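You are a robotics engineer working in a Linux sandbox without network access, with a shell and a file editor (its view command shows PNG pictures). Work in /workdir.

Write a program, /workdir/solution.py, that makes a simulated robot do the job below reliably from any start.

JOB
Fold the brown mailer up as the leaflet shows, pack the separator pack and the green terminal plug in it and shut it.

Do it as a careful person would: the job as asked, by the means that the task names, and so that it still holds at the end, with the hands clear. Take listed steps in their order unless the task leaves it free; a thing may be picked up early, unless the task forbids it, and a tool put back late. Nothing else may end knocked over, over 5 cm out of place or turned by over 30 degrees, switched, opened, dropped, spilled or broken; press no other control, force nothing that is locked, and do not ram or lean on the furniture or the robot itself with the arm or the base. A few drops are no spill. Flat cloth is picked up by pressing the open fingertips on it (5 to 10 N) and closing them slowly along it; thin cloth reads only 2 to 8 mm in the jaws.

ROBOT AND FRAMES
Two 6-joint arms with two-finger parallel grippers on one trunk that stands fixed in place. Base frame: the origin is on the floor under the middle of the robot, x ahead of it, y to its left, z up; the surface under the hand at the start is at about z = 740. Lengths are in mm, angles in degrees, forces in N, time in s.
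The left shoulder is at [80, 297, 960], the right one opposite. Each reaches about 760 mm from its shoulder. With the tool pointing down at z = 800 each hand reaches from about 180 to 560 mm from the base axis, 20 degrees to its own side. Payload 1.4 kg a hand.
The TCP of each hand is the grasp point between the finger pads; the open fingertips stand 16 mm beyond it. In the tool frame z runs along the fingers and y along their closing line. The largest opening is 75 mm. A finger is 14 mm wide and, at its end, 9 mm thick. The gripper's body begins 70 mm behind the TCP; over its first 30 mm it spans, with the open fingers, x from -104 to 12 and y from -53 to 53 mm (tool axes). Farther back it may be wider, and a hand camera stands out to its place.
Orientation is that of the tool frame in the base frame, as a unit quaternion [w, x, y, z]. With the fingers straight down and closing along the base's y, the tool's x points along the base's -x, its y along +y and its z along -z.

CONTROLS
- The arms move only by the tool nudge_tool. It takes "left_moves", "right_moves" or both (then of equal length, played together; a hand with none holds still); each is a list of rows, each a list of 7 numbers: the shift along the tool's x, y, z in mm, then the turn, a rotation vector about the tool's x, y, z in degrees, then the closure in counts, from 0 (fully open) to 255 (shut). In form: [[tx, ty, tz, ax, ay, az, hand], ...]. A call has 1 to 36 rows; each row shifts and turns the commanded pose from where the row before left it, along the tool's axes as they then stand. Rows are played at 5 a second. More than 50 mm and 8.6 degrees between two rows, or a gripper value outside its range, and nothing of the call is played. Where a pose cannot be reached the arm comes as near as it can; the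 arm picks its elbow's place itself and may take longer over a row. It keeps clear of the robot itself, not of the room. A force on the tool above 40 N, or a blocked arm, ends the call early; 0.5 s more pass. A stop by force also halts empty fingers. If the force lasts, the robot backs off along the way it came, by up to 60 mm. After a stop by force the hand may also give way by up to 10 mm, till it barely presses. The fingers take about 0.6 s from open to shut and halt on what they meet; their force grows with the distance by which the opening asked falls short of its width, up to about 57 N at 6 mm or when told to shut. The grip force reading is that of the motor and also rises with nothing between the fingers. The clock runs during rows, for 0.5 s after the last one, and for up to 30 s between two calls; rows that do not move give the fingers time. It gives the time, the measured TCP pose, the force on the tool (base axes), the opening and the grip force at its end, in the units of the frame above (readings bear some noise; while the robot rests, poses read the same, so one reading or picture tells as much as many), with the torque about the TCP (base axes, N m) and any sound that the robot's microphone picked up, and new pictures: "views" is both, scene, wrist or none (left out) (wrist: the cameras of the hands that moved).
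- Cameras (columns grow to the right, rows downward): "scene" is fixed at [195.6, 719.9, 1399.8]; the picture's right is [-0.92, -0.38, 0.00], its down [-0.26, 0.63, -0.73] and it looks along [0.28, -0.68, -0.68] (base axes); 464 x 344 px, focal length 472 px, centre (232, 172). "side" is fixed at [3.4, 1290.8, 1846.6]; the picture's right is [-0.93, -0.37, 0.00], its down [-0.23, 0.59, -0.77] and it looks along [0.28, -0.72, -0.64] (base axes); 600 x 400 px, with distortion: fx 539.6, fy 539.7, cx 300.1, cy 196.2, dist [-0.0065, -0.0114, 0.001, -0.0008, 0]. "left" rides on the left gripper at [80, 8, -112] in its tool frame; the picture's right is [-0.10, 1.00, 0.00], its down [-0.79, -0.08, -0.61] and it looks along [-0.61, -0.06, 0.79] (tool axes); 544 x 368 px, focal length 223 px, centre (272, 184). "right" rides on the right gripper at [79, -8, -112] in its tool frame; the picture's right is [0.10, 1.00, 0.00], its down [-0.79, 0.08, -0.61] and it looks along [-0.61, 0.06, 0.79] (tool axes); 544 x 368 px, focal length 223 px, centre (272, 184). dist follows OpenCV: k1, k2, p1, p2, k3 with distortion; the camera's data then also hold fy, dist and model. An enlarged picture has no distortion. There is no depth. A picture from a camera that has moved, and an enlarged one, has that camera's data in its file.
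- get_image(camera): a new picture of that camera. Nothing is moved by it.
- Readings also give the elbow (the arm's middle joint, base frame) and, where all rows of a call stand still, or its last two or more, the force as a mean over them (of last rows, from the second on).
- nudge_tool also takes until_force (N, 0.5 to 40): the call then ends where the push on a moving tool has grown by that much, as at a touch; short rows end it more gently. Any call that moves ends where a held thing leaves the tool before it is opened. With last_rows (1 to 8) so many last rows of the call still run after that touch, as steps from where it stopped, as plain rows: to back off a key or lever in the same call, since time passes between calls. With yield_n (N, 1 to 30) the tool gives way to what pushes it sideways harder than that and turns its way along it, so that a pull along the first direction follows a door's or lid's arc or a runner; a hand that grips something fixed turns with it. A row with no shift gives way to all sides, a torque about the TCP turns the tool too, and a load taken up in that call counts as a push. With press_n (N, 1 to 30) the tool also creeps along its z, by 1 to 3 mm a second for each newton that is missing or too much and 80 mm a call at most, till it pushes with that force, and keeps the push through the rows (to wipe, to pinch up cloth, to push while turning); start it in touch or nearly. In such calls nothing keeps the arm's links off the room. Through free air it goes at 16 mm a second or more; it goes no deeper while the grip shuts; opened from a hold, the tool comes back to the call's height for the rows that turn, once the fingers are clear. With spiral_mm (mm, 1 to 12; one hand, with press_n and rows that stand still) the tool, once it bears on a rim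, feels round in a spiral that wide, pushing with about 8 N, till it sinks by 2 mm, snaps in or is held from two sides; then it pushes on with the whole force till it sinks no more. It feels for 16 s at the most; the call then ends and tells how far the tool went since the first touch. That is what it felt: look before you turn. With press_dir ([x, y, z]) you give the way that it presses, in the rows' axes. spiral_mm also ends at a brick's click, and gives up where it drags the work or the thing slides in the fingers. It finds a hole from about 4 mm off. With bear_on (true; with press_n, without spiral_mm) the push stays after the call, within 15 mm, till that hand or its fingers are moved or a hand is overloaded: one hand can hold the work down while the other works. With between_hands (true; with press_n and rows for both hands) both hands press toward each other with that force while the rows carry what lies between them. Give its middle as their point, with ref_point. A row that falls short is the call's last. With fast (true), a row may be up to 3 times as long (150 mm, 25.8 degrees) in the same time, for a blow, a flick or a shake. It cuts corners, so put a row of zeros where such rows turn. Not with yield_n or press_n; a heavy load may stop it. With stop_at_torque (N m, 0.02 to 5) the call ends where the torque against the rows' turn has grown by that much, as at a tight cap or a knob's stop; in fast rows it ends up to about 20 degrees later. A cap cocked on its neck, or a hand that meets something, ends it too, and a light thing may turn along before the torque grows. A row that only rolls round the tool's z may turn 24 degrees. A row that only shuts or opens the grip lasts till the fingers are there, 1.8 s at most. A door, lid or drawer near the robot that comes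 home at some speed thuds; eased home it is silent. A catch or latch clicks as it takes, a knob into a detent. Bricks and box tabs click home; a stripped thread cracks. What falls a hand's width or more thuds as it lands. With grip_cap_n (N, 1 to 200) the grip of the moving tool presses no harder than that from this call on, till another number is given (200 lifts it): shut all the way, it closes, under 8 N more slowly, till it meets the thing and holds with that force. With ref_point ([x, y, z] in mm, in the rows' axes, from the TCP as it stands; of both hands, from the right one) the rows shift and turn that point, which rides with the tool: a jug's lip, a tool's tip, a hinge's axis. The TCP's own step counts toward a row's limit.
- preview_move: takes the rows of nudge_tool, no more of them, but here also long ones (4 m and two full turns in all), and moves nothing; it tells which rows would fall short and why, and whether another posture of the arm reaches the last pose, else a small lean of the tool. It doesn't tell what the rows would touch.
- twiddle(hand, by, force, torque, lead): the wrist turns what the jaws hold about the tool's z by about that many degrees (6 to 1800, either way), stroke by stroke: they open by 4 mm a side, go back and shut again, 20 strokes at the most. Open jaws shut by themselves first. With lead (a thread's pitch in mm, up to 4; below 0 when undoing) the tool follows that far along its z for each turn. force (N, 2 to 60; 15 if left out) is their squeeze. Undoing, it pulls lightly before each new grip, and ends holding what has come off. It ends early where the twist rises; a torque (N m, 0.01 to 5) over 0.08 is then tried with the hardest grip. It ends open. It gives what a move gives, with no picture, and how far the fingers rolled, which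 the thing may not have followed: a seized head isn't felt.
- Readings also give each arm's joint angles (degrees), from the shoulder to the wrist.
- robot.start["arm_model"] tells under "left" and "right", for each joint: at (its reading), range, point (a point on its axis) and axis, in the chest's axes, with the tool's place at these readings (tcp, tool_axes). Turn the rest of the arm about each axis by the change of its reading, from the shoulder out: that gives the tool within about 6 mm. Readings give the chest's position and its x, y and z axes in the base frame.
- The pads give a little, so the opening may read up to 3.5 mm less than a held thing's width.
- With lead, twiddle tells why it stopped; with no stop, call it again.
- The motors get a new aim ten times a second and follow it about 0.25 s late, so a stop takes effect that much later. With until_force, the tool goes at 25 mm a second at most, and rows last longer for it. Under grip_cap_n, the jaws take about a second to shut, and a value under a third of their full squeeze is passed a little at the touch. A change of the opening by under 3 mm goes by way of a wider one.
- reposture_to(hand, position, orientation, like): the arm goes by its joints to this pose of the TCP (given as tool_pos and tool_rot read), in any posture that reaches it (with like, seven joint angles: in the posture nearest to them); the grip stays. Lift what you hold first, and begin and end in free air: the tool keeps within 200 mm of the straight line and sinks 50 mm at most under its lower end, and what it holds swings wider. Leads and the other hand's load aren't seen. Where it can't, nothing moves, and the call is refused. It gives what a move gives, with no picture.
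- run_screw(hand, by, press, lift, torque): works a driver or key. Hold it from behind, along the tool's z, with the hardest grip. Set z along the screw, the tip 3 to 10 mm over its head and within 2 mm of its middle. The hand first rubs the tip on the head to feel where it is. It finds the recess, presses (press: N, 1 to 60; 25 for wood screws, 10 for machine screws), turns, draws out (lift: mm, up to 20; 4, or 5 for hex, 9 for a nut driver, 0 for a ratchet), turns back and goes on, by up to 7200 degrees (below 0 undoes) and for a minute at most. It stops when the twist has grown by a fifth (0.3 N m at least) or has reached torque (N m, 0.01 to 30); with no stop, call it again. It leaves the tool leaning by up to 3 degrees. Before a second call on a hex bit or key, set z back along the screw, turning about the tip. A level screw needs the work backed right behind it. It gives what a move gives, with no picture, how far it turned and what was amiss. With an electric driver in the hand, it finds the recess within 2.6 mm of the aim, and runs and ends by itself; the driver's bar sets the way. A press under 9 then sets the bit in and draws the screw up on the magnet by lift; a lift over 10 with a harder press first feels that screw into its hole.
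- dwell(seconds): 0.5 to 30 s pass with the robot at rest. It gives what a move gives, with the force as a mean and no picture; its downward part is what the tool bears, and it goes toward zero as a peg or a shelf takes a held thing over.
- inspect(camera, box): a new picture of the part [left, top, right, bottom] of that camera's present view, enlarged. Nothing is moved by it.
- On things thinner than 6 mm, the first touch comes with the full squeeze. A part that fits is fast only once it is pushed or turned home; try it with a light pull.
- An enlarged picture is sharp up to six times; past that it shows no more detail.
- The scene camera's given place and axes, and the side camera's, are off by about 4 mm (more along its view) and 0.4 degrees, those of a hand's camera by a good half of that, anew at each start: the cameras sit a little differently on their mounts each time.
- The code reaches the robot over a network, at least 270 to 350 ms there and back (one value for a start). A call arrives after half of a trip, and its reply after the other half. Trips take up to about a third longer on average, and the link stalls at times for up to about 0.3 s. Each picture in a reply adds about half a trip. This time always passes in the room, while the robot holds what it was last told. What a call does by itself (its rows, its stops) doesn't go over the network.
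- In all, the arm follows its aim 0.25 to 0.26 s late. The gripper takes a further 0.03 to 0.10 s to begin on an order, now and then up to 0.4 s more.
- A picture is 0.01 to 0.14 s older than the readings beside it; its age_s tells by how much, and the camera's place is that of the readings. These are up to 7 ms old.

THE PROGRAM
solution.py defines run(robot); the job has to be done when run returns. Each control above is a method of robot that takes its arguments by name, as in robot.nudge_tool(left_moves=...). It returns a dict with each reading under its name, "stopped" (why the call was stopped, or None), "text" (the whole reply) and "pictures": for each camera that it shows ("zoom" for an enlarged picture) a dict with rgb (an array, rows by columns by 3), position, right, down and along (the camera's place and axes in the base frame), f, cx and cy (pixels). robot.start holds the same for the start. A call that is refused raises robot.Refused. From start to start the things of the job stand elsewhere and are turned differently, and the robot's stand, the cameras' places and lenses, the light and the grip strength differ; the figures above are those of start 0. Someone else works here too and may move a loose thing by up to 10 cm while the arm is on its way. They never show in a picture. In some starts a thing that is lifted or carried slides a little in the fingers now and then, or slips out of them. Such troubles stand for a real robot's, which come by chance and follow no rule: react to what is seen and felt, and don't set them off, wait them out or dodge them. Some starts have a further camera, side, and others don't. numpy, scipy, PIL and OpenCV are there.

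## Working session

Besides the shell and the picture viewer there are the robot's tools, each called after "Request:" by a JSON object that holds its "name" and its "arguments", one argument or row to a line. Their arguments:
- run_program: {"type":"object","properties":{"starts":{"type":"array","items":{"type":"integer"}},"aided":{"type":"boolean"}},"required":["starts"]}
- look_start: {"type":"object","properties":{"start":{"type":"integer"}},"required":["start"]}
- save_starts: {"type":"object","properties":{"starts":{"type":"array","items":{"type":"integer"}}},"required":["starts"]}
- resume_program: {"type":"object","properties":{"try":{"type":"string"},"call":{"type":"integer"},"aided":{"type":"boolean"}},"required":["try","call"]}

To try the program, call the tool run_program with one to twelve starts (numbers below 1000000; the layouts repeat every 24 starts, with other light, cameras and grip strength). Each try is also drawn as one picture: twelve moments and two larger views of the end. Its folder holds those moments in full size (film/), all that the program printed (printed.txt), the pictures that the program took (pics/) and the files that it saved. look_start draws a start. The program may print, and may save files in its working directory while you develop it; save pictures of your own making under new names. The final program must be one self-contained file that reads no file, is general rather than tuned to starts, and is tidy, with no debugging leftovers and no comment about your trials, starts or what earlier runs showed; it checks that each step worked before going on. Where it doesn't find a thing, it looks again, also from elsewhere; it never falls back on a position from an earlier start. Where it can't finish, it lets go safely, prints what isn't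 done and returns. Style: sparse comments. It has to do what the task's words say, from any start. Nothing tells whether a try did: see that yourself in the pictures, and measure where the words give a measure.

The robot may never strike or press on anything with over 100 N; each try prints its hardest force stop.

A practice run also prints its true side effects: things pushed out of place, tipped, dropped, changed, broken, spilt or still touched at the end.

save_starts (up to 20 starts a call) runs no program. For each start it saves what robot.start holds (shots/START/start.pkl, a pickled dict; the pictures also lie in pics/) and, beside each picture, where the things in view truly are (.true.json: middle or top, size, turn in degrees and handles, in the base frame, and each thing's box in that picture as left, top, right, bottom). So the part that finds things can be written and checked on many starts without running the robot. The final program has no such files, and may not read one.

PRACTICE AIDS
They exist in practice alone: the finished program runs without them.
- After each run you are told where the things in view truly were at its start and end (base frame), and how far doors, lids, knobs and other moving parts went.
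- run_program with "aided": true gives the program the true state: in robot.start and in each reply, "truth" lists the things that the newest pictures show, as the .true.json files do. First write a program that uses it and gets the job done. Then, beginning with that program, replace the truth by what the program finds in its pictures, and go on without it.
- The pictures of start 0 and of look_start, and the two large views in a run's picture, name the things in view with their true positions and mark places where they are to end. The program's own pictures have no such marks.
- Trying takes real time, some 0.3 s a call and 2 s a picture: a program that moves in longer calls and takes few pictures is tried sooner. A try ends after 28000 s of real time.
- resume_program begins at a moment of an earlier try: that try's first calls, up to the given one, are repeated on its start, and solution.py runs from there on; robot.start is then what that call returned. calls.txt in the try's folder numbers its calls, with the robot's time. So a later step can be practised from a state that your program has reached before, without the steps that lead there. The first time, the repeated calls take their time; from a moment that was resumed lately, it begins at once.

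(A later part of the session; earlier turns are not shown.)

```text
truly, parts that move: brown mailer left inner wall turns from 90 (shut) to 0 (open) degrees: 0 at the start, -1 to 129.8 on the way, 92.4 at the end; brown mailer left wall top turns from 90 (shut) to 0 (open) degrees: 0 at the start, -0.3 to 88.1 on the way, 86.9 at the end; brown mailer left outer wall turns from 90 (shut) to 0 (open) degrees: -0 at the start, -0.5 to 90.4 on the way, 89.5 at the end; brown mailer left front ear turns from 90 (shut) to 0 (open) degrees: -0 at the start, -10.5 to 168.8 on the way, 89.5 at the end; brown mailer left back ear turns from 90 (shut) to 0 (open) degrees: 0 at the start, 0 to 172 on the way, 89.5 at the end; brown mailer front wall turns from 90 (shut) to 0 (open) degrees: 0 at the start, 0 to 146.1 on the way, 87.3 at the end; brown mailer back wall turns from 90 (shut) to 0 (open) degrees: -0 at the start, -0.7 to 90.6 on the way, 87.9 at the end; brown mailer left lid wing turns from 90 (shut) to 0 (open) degrees: 0 at the start, -0.3 to 1.1 on the way, -0.3 at the end
(0, 95, 92)
TROUBLE the separator pack is nowhere to be seen ['f:4', 'pa

start 4: the program ran to its end; ended at 1197 s after 810 calls; force stops 0; side effects: none; picture: runs/095_start4/film.png
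truly, at the start (base frame, mm): brown mailer middle [442.0, -9.0, 741.0], turned -110.0 degrees; separator pack middle [488.0, 365.0, 749.0], turned -32.0 degrees; brown mailer inside top [446.0, -10.0, 742.0], turned -110.0 degrees; green terminal plug middle [474.0, -227.0, 749.0], turned 5.0 degrees; brown mailer left front ear middle [403.0, 120.0, 741.0], turned to -0.0 degrees (shut 90.0, open 0.0); brown mailer left wall top middle [494.0, 130.0, 741.0], turned to 0.0 degrees (shut 90.0, open 0.0); brown mailer left inner wall middle [505.0, 160.0, 741.0], turned to 0.0 degrees (shut 90.0, open 0.0); brown mailer left outer wall middle [483.0, 100.0, 741.0], turned to -0.0 degrees (shut 90.0, open 0.0); brown mailer front wall middle [364.0, 20.0, 741.0], turned to 0.0 degrees (shut 90.0, open 0.0); brown mailer left back ear middle [556.0, 62.0, 741.0], turned to 0.0 degrees (shut 90.0, open 0.0); brown mailer right front ear middle [328.0, -81.0, 741.0], turned to -0.0 degrees (shut 90.0, open 0.0); brown mailer back wall middle [520.0, -38.0, 741.0], turned to -0.0 degrees (shut 90.0, open 0.0); brown mailer right outer wall middle [401.0, -118.0, 741.0], turned to -0.0 degrees (shut 90.0, open 0.0); brown mailer left lid wing middle [634.0, 26.0, 741.0], turned to 0.0 degrees (shut 90.0, open 0.0); brown mailer right wall top middle [390.0, -148.0, 741.0], turned to 0.0 degrees (shut 90.0, open 0.0); brown mailer right inner wall middle [379.0, -178.0, 741.0], turned to 0.0 degrees (shut 90.0, open 0.0)
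truly, at the end (base frame, mm): brown mailer middle [493.0, -91.0, 741.0], turned -36.0 degrees; separator pack middle [445.0, -67.0, 764.0], turned 57.0 degrees; brown mailer inside top [496.0, -88.0, 742.0], turned -36.0 degrees; green terminal plug middle [516.0, -108.0, 751.0], turned 54.0 degrees; brown mailer left wall top middle [425.0, -42.0, 801.0], turned to 85.9 degrees (shut 90.0, open 0.0); brown mailer left lid wing middle [432.0, -46.0, 779.0], turned to 94.1 degrees (shut 90.0, open 0.0); brown mailer left outer wall middle [423.0, -41.0, 771.0], turned to 89.6 degrees (shut 90.0, open 0.0); brown mailer left inner wall middle [427.0, -44.0, 772.0], turned to 93.4 degrees (shut 90.0, open 0.0); brown mailer left back ear middle [443.0, -18.0, 770.0], turned to 89.5 degrees (shut 90.0, open 0.0); brown mailer tuck flap middle [464.0, -132.0, 774.0], turned to 88.8 degrees (shut 90.0, open 0.0); brown mailer left front ear middle [408.0, -66.0, 769.0], turned to 89.5 degrees (shut 90.0, open 0.0); brown mailer front wall middle [463.0, -134.0, 771.0], turned to 91.3 degrees (shut 90.0, open 0.0); brown mailer right front ear middle [544.0, -163.0, 769.0], turned to 89.5 degrees (shut 90.0, open 0.0); brown mailer lid middle [495.0, -89.0, 801.0], turned to 90.8 degrees (shut 90.0, open 0.0); brown mailer right wall top middle [562.0, -140.0, 801.0], turned to 84.4 degrees (shut 90.0, open 0.0); brown mailer right lid wing middle [554.0, -134.0, 779.0], turned to 98.0 degrees (shut 90.0, open 0.0)
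truly, parts that move: brown mailer left front ear turns from 90 (shut) to 0 (open) degrees: -0 at the start, -11.3 to 168.2 on the way, 89.5 at the end; brown mailer left wall top turns from 90 (shut) to 0 (open) degrees: 0 at the start, 0 to 87.8 on the way, 85.9 at the end; brown mailer left inner wall turns from 90 (shut) to 0 (open) degrees: 0 at the start, -0.6 to 131.6 on the way, 93.4 at the end; brown mailer left outer wall turns from 90 (shut) to 0 (open) degrees: -0 at the start, -0.2 to 90.5 on the way, 89.6 at the end; brown mailer front wall turns from 90 (shut) to 0 (open) degrees: 0 at the start, 0 to 146.5 on the way, 91.3 at the end; brown mailer left back ear turns from 90 (shut) to 0 (open) degrees: 0 at the start, 0 to 172 on the way, 89.5 at the end; brown mailer right front ear turns from 90 (shut) to 0 (open) degrees: -0 at the start, -11.3 to 155.1 on the way, 89.5 at the end; brown mailer back wall turns from 90 (shut) to 0 (open) degrees: -0 at the start, -0.8 to 90.9 on the way, 89.1 at the end
(0, 70, 92)
END

start 6: the program ran to its end; ended at 1280 s after 864 calls; force stops 0; side effects: none; picture: runs/095_start6/film.png
truly, at the start (base frame, mm): brown mailer middle [440.0, -86.0, 741.0], turned -84.0 degrees; separator pack middle [561.0, 171.0, 749.0], turned -100.0 degrees; brown mailer inside top [444.0, -85.0, 742.0], turned -84.0 degrees; green terminal plug middle [341.0, -320.0, 749.0], turned -149.0 degrees; brown mailer right inner wall middle [460.0, -265.0, 741.0], turned to 0.0 degrees (shut 90.0, open 0.0); brown mailer right front ear middle [371.0, -201.0, 741.0], turned to -0.0 degrees (shut 90.0, open 0.0); brown mailer left inner wall middle [420.0, 93.0, 741.0], turned to 0.0 degrees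 (shut 90.0, open 0.0); brown mailer right wall top middle [457.0, -233.0, 741.0], turned to 0.0 degrees (shut 90.0, open 0.0); brown mailer right outer wall middle [453.0, -201.0, 741.0], turned to -0.0 degrees (shut 90.0, open 0.0); brown mailer left wall top middle [424.0, 61.0, 741.0], turned to 0.0 degrees (shut 90.0, open 0.0)
truly, at the end (base frame, mm): brown mailer middle [464.0, -91.0, 741.0], turned -38.0 degrees; separator pack middle [421.0, -75.0, 751.0], turned 52.0 degrees; brown mailer inside top [467.0, -88.0, 742.0], turned -38.0 degrees; green terminal plug middle [486.0, -108.0, 751.0], turned -126.0 degrees; brown mailer left wall top middle [398.0, -40.0, 801.0], turned to 86.1 degrees (shut 90.0, open 0.0); brown mailer left lid wing middle [405.0, -44.0, 778.0], turned to 93.1 degrees (shut 90.0, open 0.0); brown mailer left outer wall middle [397.0, -38.0, 771.0], turned to 89.6 degrees (shut 90.0, open 0.0); brown mailer left inner wall middle [401.0, -42.0, 772.0], turned to 93.1 degrees (shut 90.0, open 0.0); brown mailer tuck flap middle [433.0, -131.0, 774.0], turned to 88.6 degrees (shut 90.0, open 0.0); brown mailer front wall middle [432.0, -133.0, 771.0], turned to 91.2 degrees (shut 90.0, open 0.0); brown mailer left back ear middle [417.0, -16.0, 770.0], turned to 89.5 degrees (shut 90.0, open 0.0); brown mailer right front ear middle [512.0, -166.0, 769.0], turned to 89.5 degrees (shut 90.0, open 0.0); brown mailer left front ear middle [380.0, -63.0, 769.0], turned to 89.5 degrees (shut 90.0, open 0.0); brown mailer right wall top middle [530.0, -143.0, 801.0], turned to 84.6 degrees (shut 90.0, open 0.0); brown mailer lid middle [466.0, -90.0, 801.0], turned to 91.0 degrees (shut 90.0, open 0.0); brown mailer right lid wing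 middle [524.0, -136.0, 779.0], turned to 98.1 degrees (shut 90.0, open 0.0)
truly, parts that move: brown mailer right inner wall turns from 90 (shut) to 0 (open) degrees: 0 at the start, 0 to 132.1 on the way, 94.7 at the end; brown mailer right front ear turns from 90 (shut) to 0 (open) degrees: -0 at the start, -9.6 to 157 on the way, 89.5 at the end; brown mailer left inner wall turns from 90 (shut) to 0 (open) degrees: 0 at the start, -0.4 to 129.4 on the way, 93.1 at the end; brown mailer right wall top turns from 90 (shut) to 0 (open) degrees: 0 at the start, 0 to 87.4 on the way, 84.6 at the end; brown mailer right outer wall turns from 90 (shut) to 0 (open) degrees: -0 at the start, -0.8 to 90.4 on the way, 89.6 at the end; brown mailer left wall top turns from 90 (shut) to 0 (open) degrees: 0 at the start, 0 to 88.1 on the way, 86.1 at the end; brown mailer left front ear turns from 90 (shut) to 0 (open) degrees: -0 at the start, -9.6 to 168.7 on the way, 89.5 at the end; brown mailer left outer wall turns from 90 (shut) to 0 (open) degrees: -0 at the start, -0.6 to 90.4 on the way, 89.6 at the end
(0, 35, 90)
END

start 8: the program ran to its end; ended at 903 s after 661 calls; force stops 0; side effects: none; picture: runs/095_start8/film.png
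truly, at the start (base frame, mm): brown mailer middle [408.0, -68.0, 741.0], turned -111.0 degrees; separator pack middle [403.0, 297.0, 749.0], turned -116.0 degrees; brown mailer inside top [412.0, -69.0, 742.0], turned -111.0 degrees; green terminal plug middle [478.0, -288.0, 749.0], turned 170.0 degrees; brown mailer left front ear middle [369.0, 61.0, 741.0], turned to -0.0 degrees (shut 90.0, open 0.0); brown mailer front wall middle [330.0, -38.0, 741.0], turned to 0.0 degrees (shut 90.0, open 0.0); brown mailer left outer wall middle [449.0, 41.0, 741.0], turned to -0.0 degrees (shut 90.0, open 0.0); brown mailer left wall top middle [460.0, 71.0, 741.0], turned to 0.0 degrees (shut 90.0, open 0.0); brown mailer left inner wall middle [472.0, 101.0, 741.0], turned to 0.0 degrees (shut 90.0, open 0.0); brown mailer left back ear middle [522.0, 3.0, 741.0], turned to 0.0 degrees (shut 90.0, open 0.0); brown mailer right front ear middle [294.0, -139.0, 741.0], turned to -0.0 degrees (shut 90.0, open 0.0); brown mailer back wall middle [486.0, -97.0, 741.0], turned to -0.0 degrees (shut 90.0, open 0.0); brown mailer right inner wall middle [344.0, -236.0, 741.0], turned to 0.0 degrees (shut 90.0, open 0.0); brown mailer right outer wall middle [367.0, -176.0, 741.0], turned to -0.0 degrees (shut 90.0, open 0.0); brown mailer right wall top middle [356.0, -206.0, 741.0], turned to 0.0 degrees (shut 90.0, open 0.0); brown mailer left lid wing middle [600.0, -33.0, 741.0], turned to 0.0 degrees (shut 90.0, open 0.0)
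truly, at the end (base frame, mm): brown mailer middle [392.0, 5.0, 741.0], turned -87.0 degrees; separator pack middle [394.0, 27.0, 751.0], turned 179.0 degrees; brown mailer inside top [396.0, 5.0, 742.0], turned -87.0 degrees; green terminal plug middle [393.0, -27.0, 751.0], turned -178.0 degrees; brown mailer right lid wing middle [457.0, -92.0, 854.0], turned to 0.3 degrees (shut 90.0, open 0.0); brown mailer right wall top middle [396.0, -79.0, 801.0], turned to 85.2 degrees (shut 90.0, open 0.0); brown mailer right front ear middle [365.0, -80.0, 770.0], turned to 89.5 degrees (shut 90.0, open 0.0); brown mailer right outer wall middle [396.0, -81.0, 771.0], turned to 89.6 degrees (shut 90.0, open 0.0); brown mailer right inner wall middle [396.0, -76.0, 772.0], turned to 95.0 degrees (shut 90.0, open 0.0); brown mailer tuck flap middle [458.0, 8.0, 932.0], turned to 0.0 degrees (shut 90.0, open 0.0); brown mailer right back ear middle [427.0, -77.0, 770.0], turned to 89.5 degrees (shut 90.0, open 0.0); brown mailer lid middle [452.0, 8.0, 853.0], turned to -1.3 degrees (shut 90.0, open 0.0); brown mailer left lid wing middle [448.0, 107.0, 854.0], turned to -0.8 degrees (shut 90.0, open 0.0); brown mailer left wall top middle [388.0, 89.0, 801.0], turned to 88.0 degrees (shut 90.0, open 0.0); brown mailer left front ear middle [357.0, 87.0, 770.0], turned to 89.5 degrees (shut 90.0, open 0.0); brown mailer left outer wall middle [388.0, 91.0, 771.0], turned to 89.5 degrees (shut 90.0, open 0.0)
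truly, parts that move: brown mailer left front ear turns from 90 (shut) to 0 (open) degrees: -0 at the start, -11.1 to 170.6 on the way, 89.5 at the end; brown mailer front wall turns from 90 (shut) to 0 (open) degrees: 0 at the start, 0 to 146.4 on the way, 87.4 at the end; brown mailer left outer wall turns from 90 (shut) to 0 (open) degrees: -0 at the start, -0.2 to 90.4 on the way, 89.5 at the end; brown mailer left wall top turns from 90 (shut) to 0 (open) degrees: 0 at the start, 0 to 89.6 on the way, 88 at the end; brown mailer left inner wall turns from 90 (shut) to 0 (open) degrees: 0 at the start, -1 to 128.1 on the way, 91.3 at the end; brown mailer left back ear turns from 90 (shut) to 0 (open) degrees: 0 at the start, 0 to 169.6 on the way, 89.5 at the end; brown mailer right front ear turns from 90 (shut) to 0 (open) degrees: -0 at the start, -11.1 to 157.1 on the way, 89.5 at the end; brown mailer back wall turns from 90 (shut) to 0 (open) degrees: -0 at the start, -0.5 to 91.3 on the way, 87.2 at the end
(1, 195, 60)
END

start 10: the program crashed; ended at 0 s after 0 calls; force stops 0; side effects: none; picture: runs/095_start10/film.png
truly, at the start (base frame, mm): brown mailer middle [431.0, 133.0, 741.0], turned -126.0 degrees; separator pack middle [579.0, 369.0, 749.0], turned 26.0 degrees; brown mailer inside top [434.0, 131.0, 742.0], turned -126.0 degrees; green terminal plug middle [475.0, -260.0, 749.0], turned 25.0 degrees; brown mailer right inner wall middle [326.0, -13.0, 741.0], turned to 0.0 degrees (shut 90.0, open 0.0); brown mailer right wall top middle [344.0, 13.0, 741.0], turned to 0.0 degrees (shut 90.0, open 0.0); brown mailer right outer wall middle [363.0, 39.0, 741.0], turned to -0.0 degrees (shut 90.0, open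 0.0); brown mailer right back ear middle [435.0, -1.0, 741.0], turned to 0.0 degrees (shut 90.0, open 0.0); brown mailer right front ear middle [302.0, 94.0, 741.0], turned to -0.0 degrees (shut 90.0, open 0.0); brown mailer right lid wing middle [508.0, -45.0, 741.0], turned to 0.0 degrees (shut 90.0, open 0.0); brown mailer back wall middle [499.0, 85.0, 741.0], turned to -0.0 degrees (shut 90.0, open 0.0); brown mailer front wall middle [363.0, 182.0, 741.0], turned to 0.0 degrees (shut 90.0, open 0.0); brown mailer lid middle [566.0, 37.0, 741.0], turned to -0.0 degrees (shut 90.0, open 0.0); brown mailer tuck flap middle [630.0, -9.0, 741.0], turned to -0.0 degrees (shut 90.0, open 0.0); brown mailer left back ear middle [559.0, 173.0, 741.0], turned to 0.0 degrees (shut 90.0, open 0.0); brown mailer left outer wall middle [498.0, 228.0, 741.0], turned to -0.0 degrees (shut 90.0, open 0.0)
truly, at the end (base frame, mm): brown mailer middle [431.0, 133.0, 741.0], turned -126.0 degrees; separator pack middle [579.0, 369.0, 749.0], turned 26.0 degrees; brown mailer inside top [434.0, 131.0, 742.0], turned -126.0 degrees; green terminal plug middle [475.0, -260.0, 749.0], turned 25.0 degrees; brown mailer right inner wall middle [326.0, -13.0, 741.0], turned to 0.0 degrees (shut 90.0, open 0.0); brown mailer right wall top middle [344.0, 13.0, 741.0], turned to 0.0 degrees (shut 90.0, open 0.0); brown mailer right outer wall middle [363.0, 39.0, 741.0], turned to -0.0 degrees (shut 90.0, open 0.0); brown mailer right back ear middle [435.0, -1.0, 741.0], turned to 0.0 degrees (shut 90.0, open 0.0); brown mailer right front ear middle [302.0, 94.0, 741.0], turned to -0.0 degrees (shut 90.0, open 0.0); brown mailer right lid wing middle [508.0, -45.0, 741.0], turned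 to 0.0 degrees (shut 90.0, open 0.0); brown mailer back wall middle [499.0, 85.0, 741.0], turned to -0.0 degrees (shut 90.0, open 0.0); brown mailer front wall middle [363.0, 182.0, 741.0], turned to 0.0 degrees (shut 90.0, open 0.0); brown mailer lid middle [566.0, 37.0, 741.0], turned to -0.0 degrees (shut 90.0, open 0.0); brown mailer tuck flap middle [630.0, -9.0, 741.0], turned to -0.0 degrees (shut 90.0, open 0.0); brown mailer left back ear middle [559.0, 173.0, 741.0], turned to 0.0 degrees (shut 90.0, open 0.0); brown mailer left outer wall middle [498.0, 228.0, 741.0], turned to -0.0 degrees (shut 90.0, open 0.0)
truly, parts that move: brown mailer right inner wall turns from 90 (shut) to 0 (open) degrees: 0 at the start, 0 to 0 on the way, 0 at the end; brown mailer right wall top turns from 90 (shut) to 0 (open) degrees: 0 at the start, 0 to 0 on the way, 0 at the end; brown mailer right outer wall turns from 90 (shut) to 0 (open) degrees: -0 at the start, -0 to -0 on the way, -0 at the end; brown mailer right back ear turns from 90 (shut) to 0 (open) degrees: 0 at the start, 0 to 0 on the way, 0 at the end; brown mailer right front ear turns from 90 (shut) to 0 (open) degrees: -0 at the start, -0 to -0 on the way, -0 at the end; brown mailer right lid wing turns from 90 (shut) to 0 (open) degrees: 0 at the start, 0 to 0 on the way, 0 at the end; brown mailer back wall turns from 90 (shut) to 0 (open) degrees: -0 at the start, -0 to -0 on the way, -0 at the end; brown mailer front wall turns from 90 (shut) to 0 (open) degrees: 0 at the start, 0 to 0 on the way, 0 at the end
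None
Traceback (most recent call last):
  File "solution.py", line 20, in run
    guard(J,*(ALL if J.sab[1]<100 else ALL[:8]))
                     ~~~~~^^^
TypeError: 'NoneType' object is not subscriptable

start 12: the program ran to its end; ended at 853 s after 608 calls; force stops 0; side effects: spares box is still touched; spares box right inner is still touched; spare terminal is still touched; picture: runs/095_start12/film.png
truly, at the start (base frame, mm): brown mailer middle [404.0, -66.0, 741.0], turned -88.0 degrees; separator pack middle [494.0, 114.0, 749.0], turned -82.0 degrees; brown mailer inside top [408.0, -66.0, 742.0], turned -88.0 degrees; green terminal plug middle [329.0, -353.0, 749.0], turned 175.0 degrees; brown mailer right front ear middle [325.0, -175.0, 741.0], turned to -0.0 degrees (shut 90.0, open 0.0); brown mailer right wall top middle [408.0, -214.0, 741.0], turned to -0.0 degrees (shut 90.0, open 0.0); brown mailer right inner wall middle [409.0, -246.0, 741.0], turned to 0.0 degrees (shut 90.0, open 0.0); brown mailer right outer wall middle [407.0, -182.0, 741.0], turned to -0.0 degrees (shut 90.0, open 0.0); brown mailer front wall middle [321.0, -68.0, 741.0], turned to 0.0 degrees (shut 90.0, open 0.0); brown mailer right back ear middle [489.0, -171.0, 741.0], turned to 0.0 degrees (shut 90.0, open 0.0); brown mailer back wall middle [488.0, -64.0, 741.0], turned to 0.0 degrees (shut 90.0, open 0.0); brown mailer right lid wing middle [574.0, -161.0, 741.0], turned to 0.0 degrees (shut 90.0, open 0.0); brown mailer left front ear middle [319.0, 39.0, 741.0], turned to -0.0 degrees (shut 90.0, open 0.0); brown mailer left outer wall middle [401.0, 50.0, 741.0], turned to -0.0 degrees (shut 90.0, open 0.0); brown mailer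 lid middle [570.0, -62.0, 741.0], turned to -0.0 degrees (shut 90.0, open 0.0); brown mailer left back ear middle [483.0, 43.0, 741.0], turned to 0.0 degrees (shut 90.0, open 0.0)
truly, at the end (base frame, mm): brown mailer middle [358.0, -132.0, 761.0], turned -89.0 degrees; separator pack middle [350.0, -109.0, 771.0], turned 4.0 degrees; brown mailer inside top [362.0, -132.0, 762.0], turned -89.0 degrees; green terminal plug middle [351.0, -228.0, 774.0], turned -179.0 degrees; brown mailer right outer wall middle [360.0, -218.0, 792.0], turned to 89.6 degrees (shut 90.0, open 0.0); brown mailer right inner wall middle [360.0, -213.0, 793.0], turned to 93.6 degrees (shut 90.0, open 0.0); brown mailer right front ear middle [329.0, -216.0, 792.0], turned to 89.4 degrees (shut 90.0, open 0.0); brown mailer right wall top middle [361.0, -215.0, 822.0], turned to 86.9 degrees (shut 90.0, open 0.0); brown mailer right back ear middle [392.0, -215.0, 791.0], turned to 89.4 degrees (shut 90.0, open 0.0); brown mailer front wall middle [304.0, -133.0, 793.0], turned to 87.5 degrees (shut 90.0, open 0.0); brown mailer back wall middle [414.0, -130.0, 790.0], turned to 86.4 degrees (shut 90.0, open 0.0); brown mailer right lid wing middle [424.0, -229.0, 873.0], turned to 0.1 degrees (shut 90.0, open 0.0); brown mailer lid middle [422.0, -130.0, 871.0], turned to -0.5 degrees (shut 90.0, open 0.0); brown mailer left inner wall middle [357.0, -51.0, 791.0], turned to 91.7 degrees (shut 90.0, open 0.0); brown mailer left front ear middle [325.0, -49.0, 791.0], turned to 89.5 degrees (shut 90.0, open 0.0); brown mailer left outer wall middle [357.0, -46.0, 791.0], turned to 89.5 degrees (shut 90.0, open 0.0)
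truly, parts that move: brown mailer right front ear turns from 90 (shut) to 0 (open) degrees: -0 at the start, -11.5 to 156.7 on the way, 89.4 at the end; brown mailer right wall top turns from 90 (shut) to 0 (open) degrees: -0 at the start, -0 to 89 on the way, 86.9 at the end; brown mailer right inner wall turns from 90 (shut) to 0 (open) degrees: 0 at the start, 0 to 130.9 on the way, 93.6 at the end; brown mailer right outer wall turns from 90 (shut) to 0 (open) degrees: -0 at the start, -0.3 to 90.4 on the way, 89.6 at the end; brown mailer front wall turns from 90 (shut) to 0 (open) degrees: 0 at the start, 0 to 146.6 on the way, 87.5 at the end; brown mailer right back ear turns from 90 (shut) to 0 (open) degrees: 0 at the start, 0 to 172 on the way, 89.4 at the end; brown mailer back wall turns from 90 (shut) to 0 (open) degrees: 0 at the start, -0.7 to 90.5 on the way, 86.4 at the end; brown mailer right lid wing turns from 90 (shut) to 0 (open) degrees: 0 at the start, 0 to 0.2 on the way, 0.1 at the end
(1, 90, 92)
TROUBLE the mailer does not look as it should ['f:4', 'pack:

start 13: the program ran to its end; ended at 955 s after 708 calls; force stops 0; side effects: none; picture: runs/095_start13/film.png
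truly, at the start (base frame, mm): brown mailer middle [311.0, 144.0, 741.0], turned -92.0 degrees; separator pack middle [467.0, 443.0, 749.0], turned -107.0 degrees; brown mailer inside top [315.0, 144.0, 742.0], turned -92.0 degrees; green terminal plug middle [278.0, -158.0, 749.0], turned 115.0 degrees; brown mailer right wall top middle [306.0, -4.0, 741.0], turned to 0.0 degrees (shut 90.0, open 0.0); brown mailer right inner wall middle [305.0, -36.0, 741.0], turned to 0.0 degrees (shut 90.0, open 0.0); brown mailer right outer wall middle [307.0, 28.0, 741.0], turned to -0.0 degrees (shut 90.0, open 0.0); brown mailer right front ear middle [225.0, 40.0, 741.0], turned to -0.0 degrees (shut 90.0, open 0.0); brown mailer left inner wall middle [317.0, 324.0, 741.0], turned to 0.0 degrees (shut 90.0, open 0.0); brown mailer left wall top middle [316.0, 293.0, 741.0], turned to 0.0 degrees (shut 90.0, open 0.0); brown mailer right back ear middle [389.0, 35.0, 741.0], turned to 0.0 degrees (shut 90.0, open 0.0); brown mailer left outer wall middle [315.0, 260.0, 741.0], turned to -0.0 degrees (shut 90.0, open 0.0); brown mailer left front ear middle [233.0, 254.0, 741.0], turned to -0.0 degrees (shut 90.0, open 0.0); brown mailer front wall middle [228.0, 147.0, 741.0], turned to 0.0 degrees (shut 90.0, open 0.0); brown mailer left back ear middle [396.0, 248.0, 741.0], turned to 0.0 degrees (shut 90.0, open 0.0); brown mailer back wall middle [394.0, 142.0, 741.0], turned to -0.0 degrees (shut 90.0, open 0.0)
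truly, at the end (base frame, mm): brown mailer middle [410.0, -15.0, 741.0], turned -92.0 degrees; separator pack middle [408.0, 5.0, 751.0], turned 177.0 degrees; brown mailer inside top [414.0, -15.0, 742.0], turned -92.0 degrees; green terminal plug middle [387.0, -67.0, 751.0], turned -9.0 degrees; brown mailer right wall top middle [406.0, -99.0, 801.0], turned to 86.5 degrees (shut 90.0, open 0.0); brown mailer right front ear middle [375.0, -97.0, 770.0], turned to 89.4 degrees (shut 90.0, open 0.0); brown mailer right inner wall middle [407.0, -96.0, 772.0], turned to 93.0 degrees (shut 90.0, open 0.0); brown mailer right outer wall middle [406.0, -101.0, 771.0], turned to 89.5 degrees (shut 90.0, open 0.0); brown mailer right lid wing middle [469.0, -117.0, 854.0], turned to 0.8 degrees (shut 90.0, open 0.0); brown mailer right back ear middle [439.0, -100.0, 771.0], turned to 89.4 degrees (shut 90.0, open 0.0); brown mailer front wall middle [355.0, -13.0, 771.0], turned to 87.3 degrees (shut 90.0, open 0.0); brown mailer lid middle [473.0, -17.0, 853.0], turned to -1.2 degrees (shut 90.0, open 0.0); brown mailer back wall middle [466.0, -17.0, 771.0], turned to 85.6 degrees (shut 90.0, open 0.0); brown mailer tuck flap middle [481.0, -18.0, 932.0], turned to -0.1 degrees (shut 90.0, open 0.0); brown mailer left wall top middle [413.0, 69.0, 801.0], turned to 86.4 degrees (shut 90.0, open 0.0); brown mailer left inner wall middle [413.0, 66.0, 772.0], turned to 92.9 degrees (shut 90.0, open 0.0)
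truly, parts that move: brown mailer right wall top turns from 90 (shut) to 0 (open) degrees: 0 at the start, 0 to 87.6 on the way, 86.5 at the end; brown mailer right inner wall turns from 90 (shut) to 0 (open) degrees: 0 at the start, 0 to 129.2 on the way, 93 at the end; brown mailer right outer wall turns from 90 (shut) to 0 (open) degrees: -0 at the start, -0.7 to 90.4 on the way, 89.5 at the end; brown mailer right front ear turns from 90 (shut) to 0 (open) degrees: -0 at the start, -10.8 to 158.8 on the way, 89.4 at the end; brown mailer left inner wall turns from 90 (shut) to 0 (open) degrees: 0 at the start, -0.2 to 132.4 on the way, 92.9 at the end; brown mailer left wall top turns from 90 (shut) to 0 (open) degrees: 0 at the start, 0 to 87.6 on the way, 86.4 at the end; brown mailer right back ear turns from 90 (shut) to 0 (open) degrees: 0 at the start, 0 to 172 on the way, 89.4 at the end; brown mailer left outer wall turns from 90 (shut) to 0 (open) degrees: -0 at the start, -0.4 to 90.5 on the way, 89.5 at the end
(1, 72, 92)
TROUBLE the green terminal plug could not be picked up ['f:4

start 14: the program ran to its end; ended at 1306 s after 898 calls; force stops 0; side effects: none; picture: runs/095_start14/film.png
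truly, at the start (base frame, mm): brown mailer middle [349.0, 155.0, 741.0], turned -113.0 degrees; separator pack middle [586.0, 332.0, 749.0], turned 3.0 degrees; brown mailer inside top [352.0, 153.0, 742.0], turned -113.0 degrees; green terminal plug middle [217.0, -340.0, 749.0], turned -12.0 degrees; brown mailer right inner wall middle [279.0, -11.0, 741.0], turned to 0.0 degrees (shut 90.0, open 0.0); brown mailer right wall top middle [291.0, 18.0, 741.0], turned to 0.0 degrees (shut 90.0, open 0.0); brown mailer right outer wall middle [304.0, 48.0, 741.0], turned to -0.0 degrees (shut 90.0, open 0.0); brown mailer right back ear middle [383.0, 25.0, 741.0], turned to 0.0 degrees (shut 90.0, open 0.0); brown mailer right front ear middle [232.0, 88.0, 741.0], turned to -0.0 degrees (shut 90.0, open 0.0); brown mailer right lid wing middle [464.0, -2.0, 741.0], turned to 0.0 degrees (shut 90.0, open 0.0); brown mailer back wall middle [426.0, 122.0, 741.0], turned to -0.0 degrees (shut 90.0, open 0.0); brown mailer front wall middle [272.0, 187.0, 741.0], turned to 0.0 degrees (shut 90.0, open 0.0); brown mailer lid middle [502.0, 90.0, 741.0], turned to -0.0 degrees (shut 90.0, open 0.0); brown mailer left front ear middle [315.0, 285.0, 741.0], turned to -0.0 degrees (shut 90.0, open 0.0); brown mailer left inner wall middle [419.0, 321.0, 741.0], turned to 0.0 degrees (shut 90.0, open 0.0); brown mailer left wall top middle [407.0, 292.0, 741.0], turned to 0.0 degrees (shut 90.0, open 0.0)
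truly, at the end (base frame, mm): brown mailer middle [486.0, -89.0, 741.0], turned -33.0 degrees; separator pack middle [465.0, -80.0, 751.0], turned 56.0 degrees; brown mailer inside top [488.0, -86.0, 742.0], turned -33.0 degrees; green terminal plug middle [512.0, -128.0, 751.0], turned 57.0 degrees; brown mailer left wall top middle [415.0, -43.0, 801.0], turned to 86.1 degrees (shut 90.0, open 0.0); brown mailer left lid wing middle [423.0, -47.0, 779.0], turned to 94.7 degrees (shut 90.0, open 0.0); brown mailer left outer wall middle [414.0, -42.0, 771.0], turned to 89.6 degrees (shut 90.0, open 0.0); brown mailer left inner wall middle [418.0, -45.0, 772.0], turned to 93.2 degrees (shut 90.0, open 0.0); brown mailer left back ear middle [432.0, -18.0, 770.0], turned to 89.5 degrees (shut 90.0, open 0.0); brown mailer tuck flap middle [458.0, -132.0, 774.0], turned to 88.7 degrees (shut 90.0, open 0.0); brown mailer front wall middle [457.0, -133.0, 771.0], turned to 91.3 degrees (shut 90.0, open 0.0); brown mailer lid middle [487.0, -87.0, 801.0], turned to 90.9 degrees (shut 90.0, open 0.0); brown mailer right wall top middle [556.0, -135.0, 801.0], turned to 85.6 degrees (shut 90.0, open 0.0); brown mailer right lid wing middle [548.0, -129.0, 779.0], turned to 99.1 degrees (shut 90.0, open 0.0); brown mailer right inner wall middle [553.0, -133.0, 772.0], turned to 93.7 degrees (shut 90.0, open 0.0); brown mailer right outer wall middle [558.0, -136.0, 771.0], turned to 89.6 degrees (shut 90.0, open 0.0)
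truly, parts that move: brown mailer right inner wall turns from 90 (shut) to 0 (open) degrees: 0 at the start, -0.1 to 128.8 on the way, 93.7 at the end; brown mailer right wall top turns from 90 (shut) to 0 (open) degrees: 0 at the start, -1.3 to 89.5 on the way, 85.6 at the end; brown mailer right outer wall turns from 90 (shut) to 0 (open) degrees: -0 at the start, -0.4 to 90.4 on the way, 89.6 at the end; brown mailer right back ear turns from 90 (shut) to 0 (open) degrees: 0 at the start, 0 to 172 on the way, 89.5 at the end; brown mailer right front ear turns from 90 (shut) to 0 (open) degrees: -0 at the start, -10 to 158 on the way, 89.5 at the end; brown mailer right lid wing turns from 90 (shut) to 0 (open) degrees: 0 at the start, 0 to 167.3 on the way, 99.1 at the end; brown mailer back wall turns from 90 (shut) to 0 (open) degrees: -0 at the start, -0.7 to 90.8 on the way, 89.1 at the end; brown mailer front wall turns from 90 (shut) to 0 (open) degrees: 0 at the start, 0 to 145.9 on the way, 91.3 at the end
(1, 45, 90)
END
```

```bash
cd /workdir && cp final_d.py solution.py; for s in 0 1 3 4 6 8 10 12 13 14; do echo == $s; awk '/DROPPED/{print p; f=1} f{print} /^MARK pack/{exit} /ITEM/{p=$0}' runs/095_start$s/log.txt | sed 's/ (\[[0-9].*//' | cut -c1-150 | head -24; tail -1 runs/095_start$s/log.txt | cut -c1-200; done
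```

```text
== 0
   ITEM 558 separ [377. 180. 749.   0.] 0
   DROPPED separator pack 195 60
   separator pack -218.0 -174.0 -63.0 10.0
   separator pack (array([1.1, 0.8, 0. ]), np.float64(0.39902137968288987))
   separator pack (array([ 5.6, -1.4,  0. ]), np.float64(-0.5672354363642464))
   ITEM 582 separ [377. 183. 749.   0.] 0
   gripped 43.0 [0.3 1.5 6.7]
   ITEM 584 separ [370. 206. 771.   0.] 1
L27 l 98 0.76 err[-1.6  5.2] 0.7 | bw=83 l=6 |
   ITEM 587 separ [403.   7. 826.   0.] 0
   ITEM 591 separ [400.  10. 766.   0.] 1
   ITEM 595 separ [400.   9. 751.   0.] 1
L28 l 422 0.85 err[-0.1  1.6] 1.7 | bw=85 l=1 |
   separator pack -47.0 -1.0 -33.0 40.0
   green terminal plug (array([-0.6, -0.6,  0. ]), np.float64(-0.08673801721338484))
   green terminal plug (array([0.5, 0.8, 0. ]), np.float64(0.4578176003026418))
   gripped 23.2 [-0.2 -0.4  6.7]
   ITEM 624 green [ 382. -241.  770.    1.] 1
L29 r 89 0.95 err[-1.2 -5.1] 2.3 | bw=90 l=-2 |
   ITEM 627 green [390. -43. 824.   2.] 1
   ITEM 631 green [391. -46. 767.   2.] 2
   ITEM 633 green [392. -46. 764.   2.] 2
   ITEM 635 green [394. -43. 751.   2.] 1
L30 r 422 0.88 err[1.8 2. ] 0.2 | bw=85 l=1 |
END call 645 t 904.4 ([399, -16, 741], -90, 0) 
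== 1
   ITEM 492 separ [ 365.  145.  749. -178.] 0
   DROPPED separator pack 130 92
   separator pack -153.0 -108.0 -60.0 13.0
   separator pack (array([-0.2,  1.7,  0. ]), np.float64(0.7328365024315716))
   separator pack (array([ 1.9, -0.8,  0. ]), np.float64(-0.16707982290109852))
   gripped 42.9 [-1.8  0.   6.7]
   ITEM 520 separ [ 359.  233.  773. -179.] 0
L28 l 108 0.77 err[ 0.4 -1.4] -1.6 | bw=88 l=-1 |
   ITEM 523 separ [ 433.    7.  827. -179.] 0
   ITEM 527 separ [ 431.   11.  767. -179.] 1
   ITEM 531 separ [ 430.    8.  751. -179.] 0
L29 l 418 0.84 err[-0.8  2.6] 0.3 | bw=86 l=2 |
   separator pack -48.0 5.0 -41.0 36.0
   green terminal plug (array([-4.4,  0.6,  0. ]), np.float64(-2.888733331802391))
   green terminal plug (array([-0.9,  0.1,  0. ]), np.float64(0.016098141630980337))
   gripped 22.8 [-1.3 -2.2 10.7]
   ITEM 562 green [ 436. -237.  763. -171.] 2
L30 r 109 0.92 err[-2.2  1.1] -0.8 | bw=89 l=-1 |
   ITEM 565 green [ 435.  -40.  818. -170.] 1
   ITEM 569 green [ 434.  -43.  759. -171.] 2
   ITEM 573 green [ 438.  -40.  751. -171.] 1
   ITEM 575 separ [ 428.   15.  751. -176.] 0
L31 r 394 0.80 err[0.7 1.4] -0.7 | bw=85 l=2 |
   green terminal plug 13.0 38.0 -28.0 33.0
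END call 583 t 818.4 ([436, -12, 741], -82, 0) bw=87 fw=87 lwt=86 rwt=86
== 3
   ITEM 552 separ [389. 143. 749.  -5.] 180
   DROPPED separator pack 95 92
TROUBLE the separator pack is nowhere to be seen ['f:4', 'pack:175', 'is_packed:157', 'locate:78'] call 609 t 862.4
TROUBLE the separator pack is nowhere to be seen ['f:4', 'pack:175', 'is_packed:157', 'locate:78'] call 609 t 862.4 ([405, -9, 741], -91, 0) riw=94 rwt=86
== 4
   ITEM 504 separ [389.  45. 764.   3.] 90
   DROPPED separator pack 70 92
   separator pack -83.0 -13.0 -60.0 24.0
   green terminal plug (array([-0.3, -0.4,  0. ]), np.float64(0.02009031139100848))
   green terminal plug (array([2.8, 0.1, 0. ]), np.float64(-0.18150754137814665))
   gripped 23.2 [-1.6  1.8  5.3]
   ITEM 536 green [ 375. -231.  773.   -1.] 1
L27 r 106 0.89 err[-0.3  1.7] -0.7 | bw=86 l=2 |
   ITEM 539 green [403. -35. 828.  -1.] 1
   ITEM 543 green [400. -38. 768.  -1.] 2
   ITEM 547 green [402. -37. 751.  -1.] 1
L28 r 384 0.80 err[2.3 3.5] -0.4 | bw=85 l=1 |
   green terminal plug 15.0 39.0 -28.0 34.0
MARK pack call 557 t 819.1
END call 810 t 1193.1 ([493, -91, 741], -36, 0) fw=91 llw=94 lwt=86 l=91 rlw=98 rwt=84 tf=89
== 6
   ITEM 556 separ [363.  37. 773.   1.] 42
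   DROPPED separator pack 35 90
   separator pack -45.0 39.0 -61.0 10.0
   green terminal plug (array([-0.3,  0. ,  0. ]), np.float64(-0.03136178961057894))
   green terminal plug (array([1.5, 0.6, 0. ]), np.float64(0.1949481076636671))
   gripped 23.2 [0.7 1.3 7.5]
   ITEM 598 green [ 364. -220.  773. -177.] 1
L30 r 123 0.95 err[0.1 3.6] -0.8 | bw=90 l=-5 |
   ITEM 601 green [ 386.  -23.  821. -177.] 1
   ITEM 605 green [ 384.  -27.  763. -177.] 1
   ITEM 609 green [ 387.  -23.  751. -177.] 0
   ITEM 611 separ [370.  49. 751.   0.] 0
L31 r 414 0.84 err[3.7 3.8] -1.0 | bw=87 l=-1 |
   green terminal plug 13.0 39.0 -26.0 35.0
MARK pack call 619 t 905.5
END call 864 t 1276.0 ([464, -91, 741], -38, 0) fw=91 llw=93 lwt=86 l=91 rlw=98 rwt=85 tf=89
== 8
   ITEM 615 green [ 381. -195.  749. -176.] 0
   DROPPED green terminal plug 195 60
   green terminal plug 185.0 211.0 -51.0 11.0
   green terminal plug (array([ 0.9, -1.2,  0. ]), np.float64(-0.294692717389576))
   green terminal plug (array([4.4, 1. , 0. ]), np.float64(0.2841949672428662))
   gripped 23.1 [-0.8 -0.   6.5]
   ITEM 641 green [ 371. -215.  771. -178.] 1
L32 r 111 0.91 err[1.8 3.7] -1.8 | bw=91 l=-6 |
   ITEM 644 green [ 393.  -22.  827. -177.] 1
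   ITEM 645 green [ 393.  -25.  826. -177.] 1
   ITEM 648 green [ 391.  -29.  766. -178.] 1
   ITEM 649 green [ 394.  -26.  769. -178.] 1
   ITEM 651 green [ 393.  -27.  751. -177.] 1
L33 r 362 0.75 err[1.9 2.4] -1.3 | bw=86 l=0 |
   green terminal plug 17.0 41.0 -27.0 34.0
MARK pack call 661 t 902.9
END call 661 t 902.9 ([392, 5, 741], -87, 0) riw=95 rwt=85
== 10
== 12
   ITEM 576 green [ 371. -101.  752.  173.] 90
   DROPPED green terminal plug 90 92
   green terminal plug 86.0 119.0 -41.0 23.0
   green terminal plug (array([ 1.4, -2.6,  0. ]), np.float64(-179.48149658520123))
   green terminal plug (array([-2.4, -1. ,  0. ]), np.float64(0.5221262904764743))
   ITEM 602 separ [388.  13. 752.  -4.] 1
   ITEM 602 green [ 373. -105.  752.  173.] 91
   gripped 23.5 [-1.5  0.5  6.5]
   ITEM 604 separ [ 350. -109.  771.    4.] 2
   ITEM 604 green [ 351. -228.  774. -179.] 90
   DOUBT (6, np.float64(0.35294117647058826), np.float32(0.0023955195)) (23, np.float64(0.45098039215686275), np.float32(0.03025918))
TROUBLE the mailer does not look as it should ['f:4', 'pack:174', 'shift:145', 'put_in:4', 'put_in:132', 'look:76', 'look:47'] call 608 t 850.9
TROUBLE the mailer does not look as it should ['f:4', 'pack:174', 'shift:145', 'put_in:4', 'put_in:132', 'look:76', 'look:47'] call 608 t 850.9 ([358, -132, 761], -89, 2) bw=86 fw=88 riw=94
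== 13
   ITEM 551 green [387. -67. 751.  -9.] 180
   DROPPED green terminal plug 72 92
   green terminal plug 47.0 88.0 -53.0 12.0
   green terminal plug None
   green terminal plug None
   green terminal plug None
   green terminal plug None
   green terminal plug None
   green terminal plug None
   green terminal plug None
   green terminal plug None
TROUBLE the green terminal plug could not be picked up ['f:4', 'pack:174', 'shift:143', 'pick:109'] call 708 t 954.0
TROUBLE the green terminal plug could not be picked up ['f:4', 'pack:174', 'shift:143', 'pick:109'] call 708 t 954.0 ([410, -15, 741], -92, 0) bw=86 fw=87 lwt=86 rwt=86
== 14
   ITEM 633 green [374. -45. 751.   0.] 0
   DROPPED green terminal plug 45 90
   green terminal plug 23.0 53.0 -43.0 20.0
MARK pack call 645 t 922.2
END call 898 t 1301.8 ([486, -89, 741], -33, 0) fw=91 llw=95 lwt=86 l=91 riw=94 rlw=99 rwt=86 tf=89awk: fatal: cannot open file `runs/095_start10/log.txt' for reading: No such file or directory
tail: cannot open 'runs/095_start10/log.txt' for reading: No such file or directory
```

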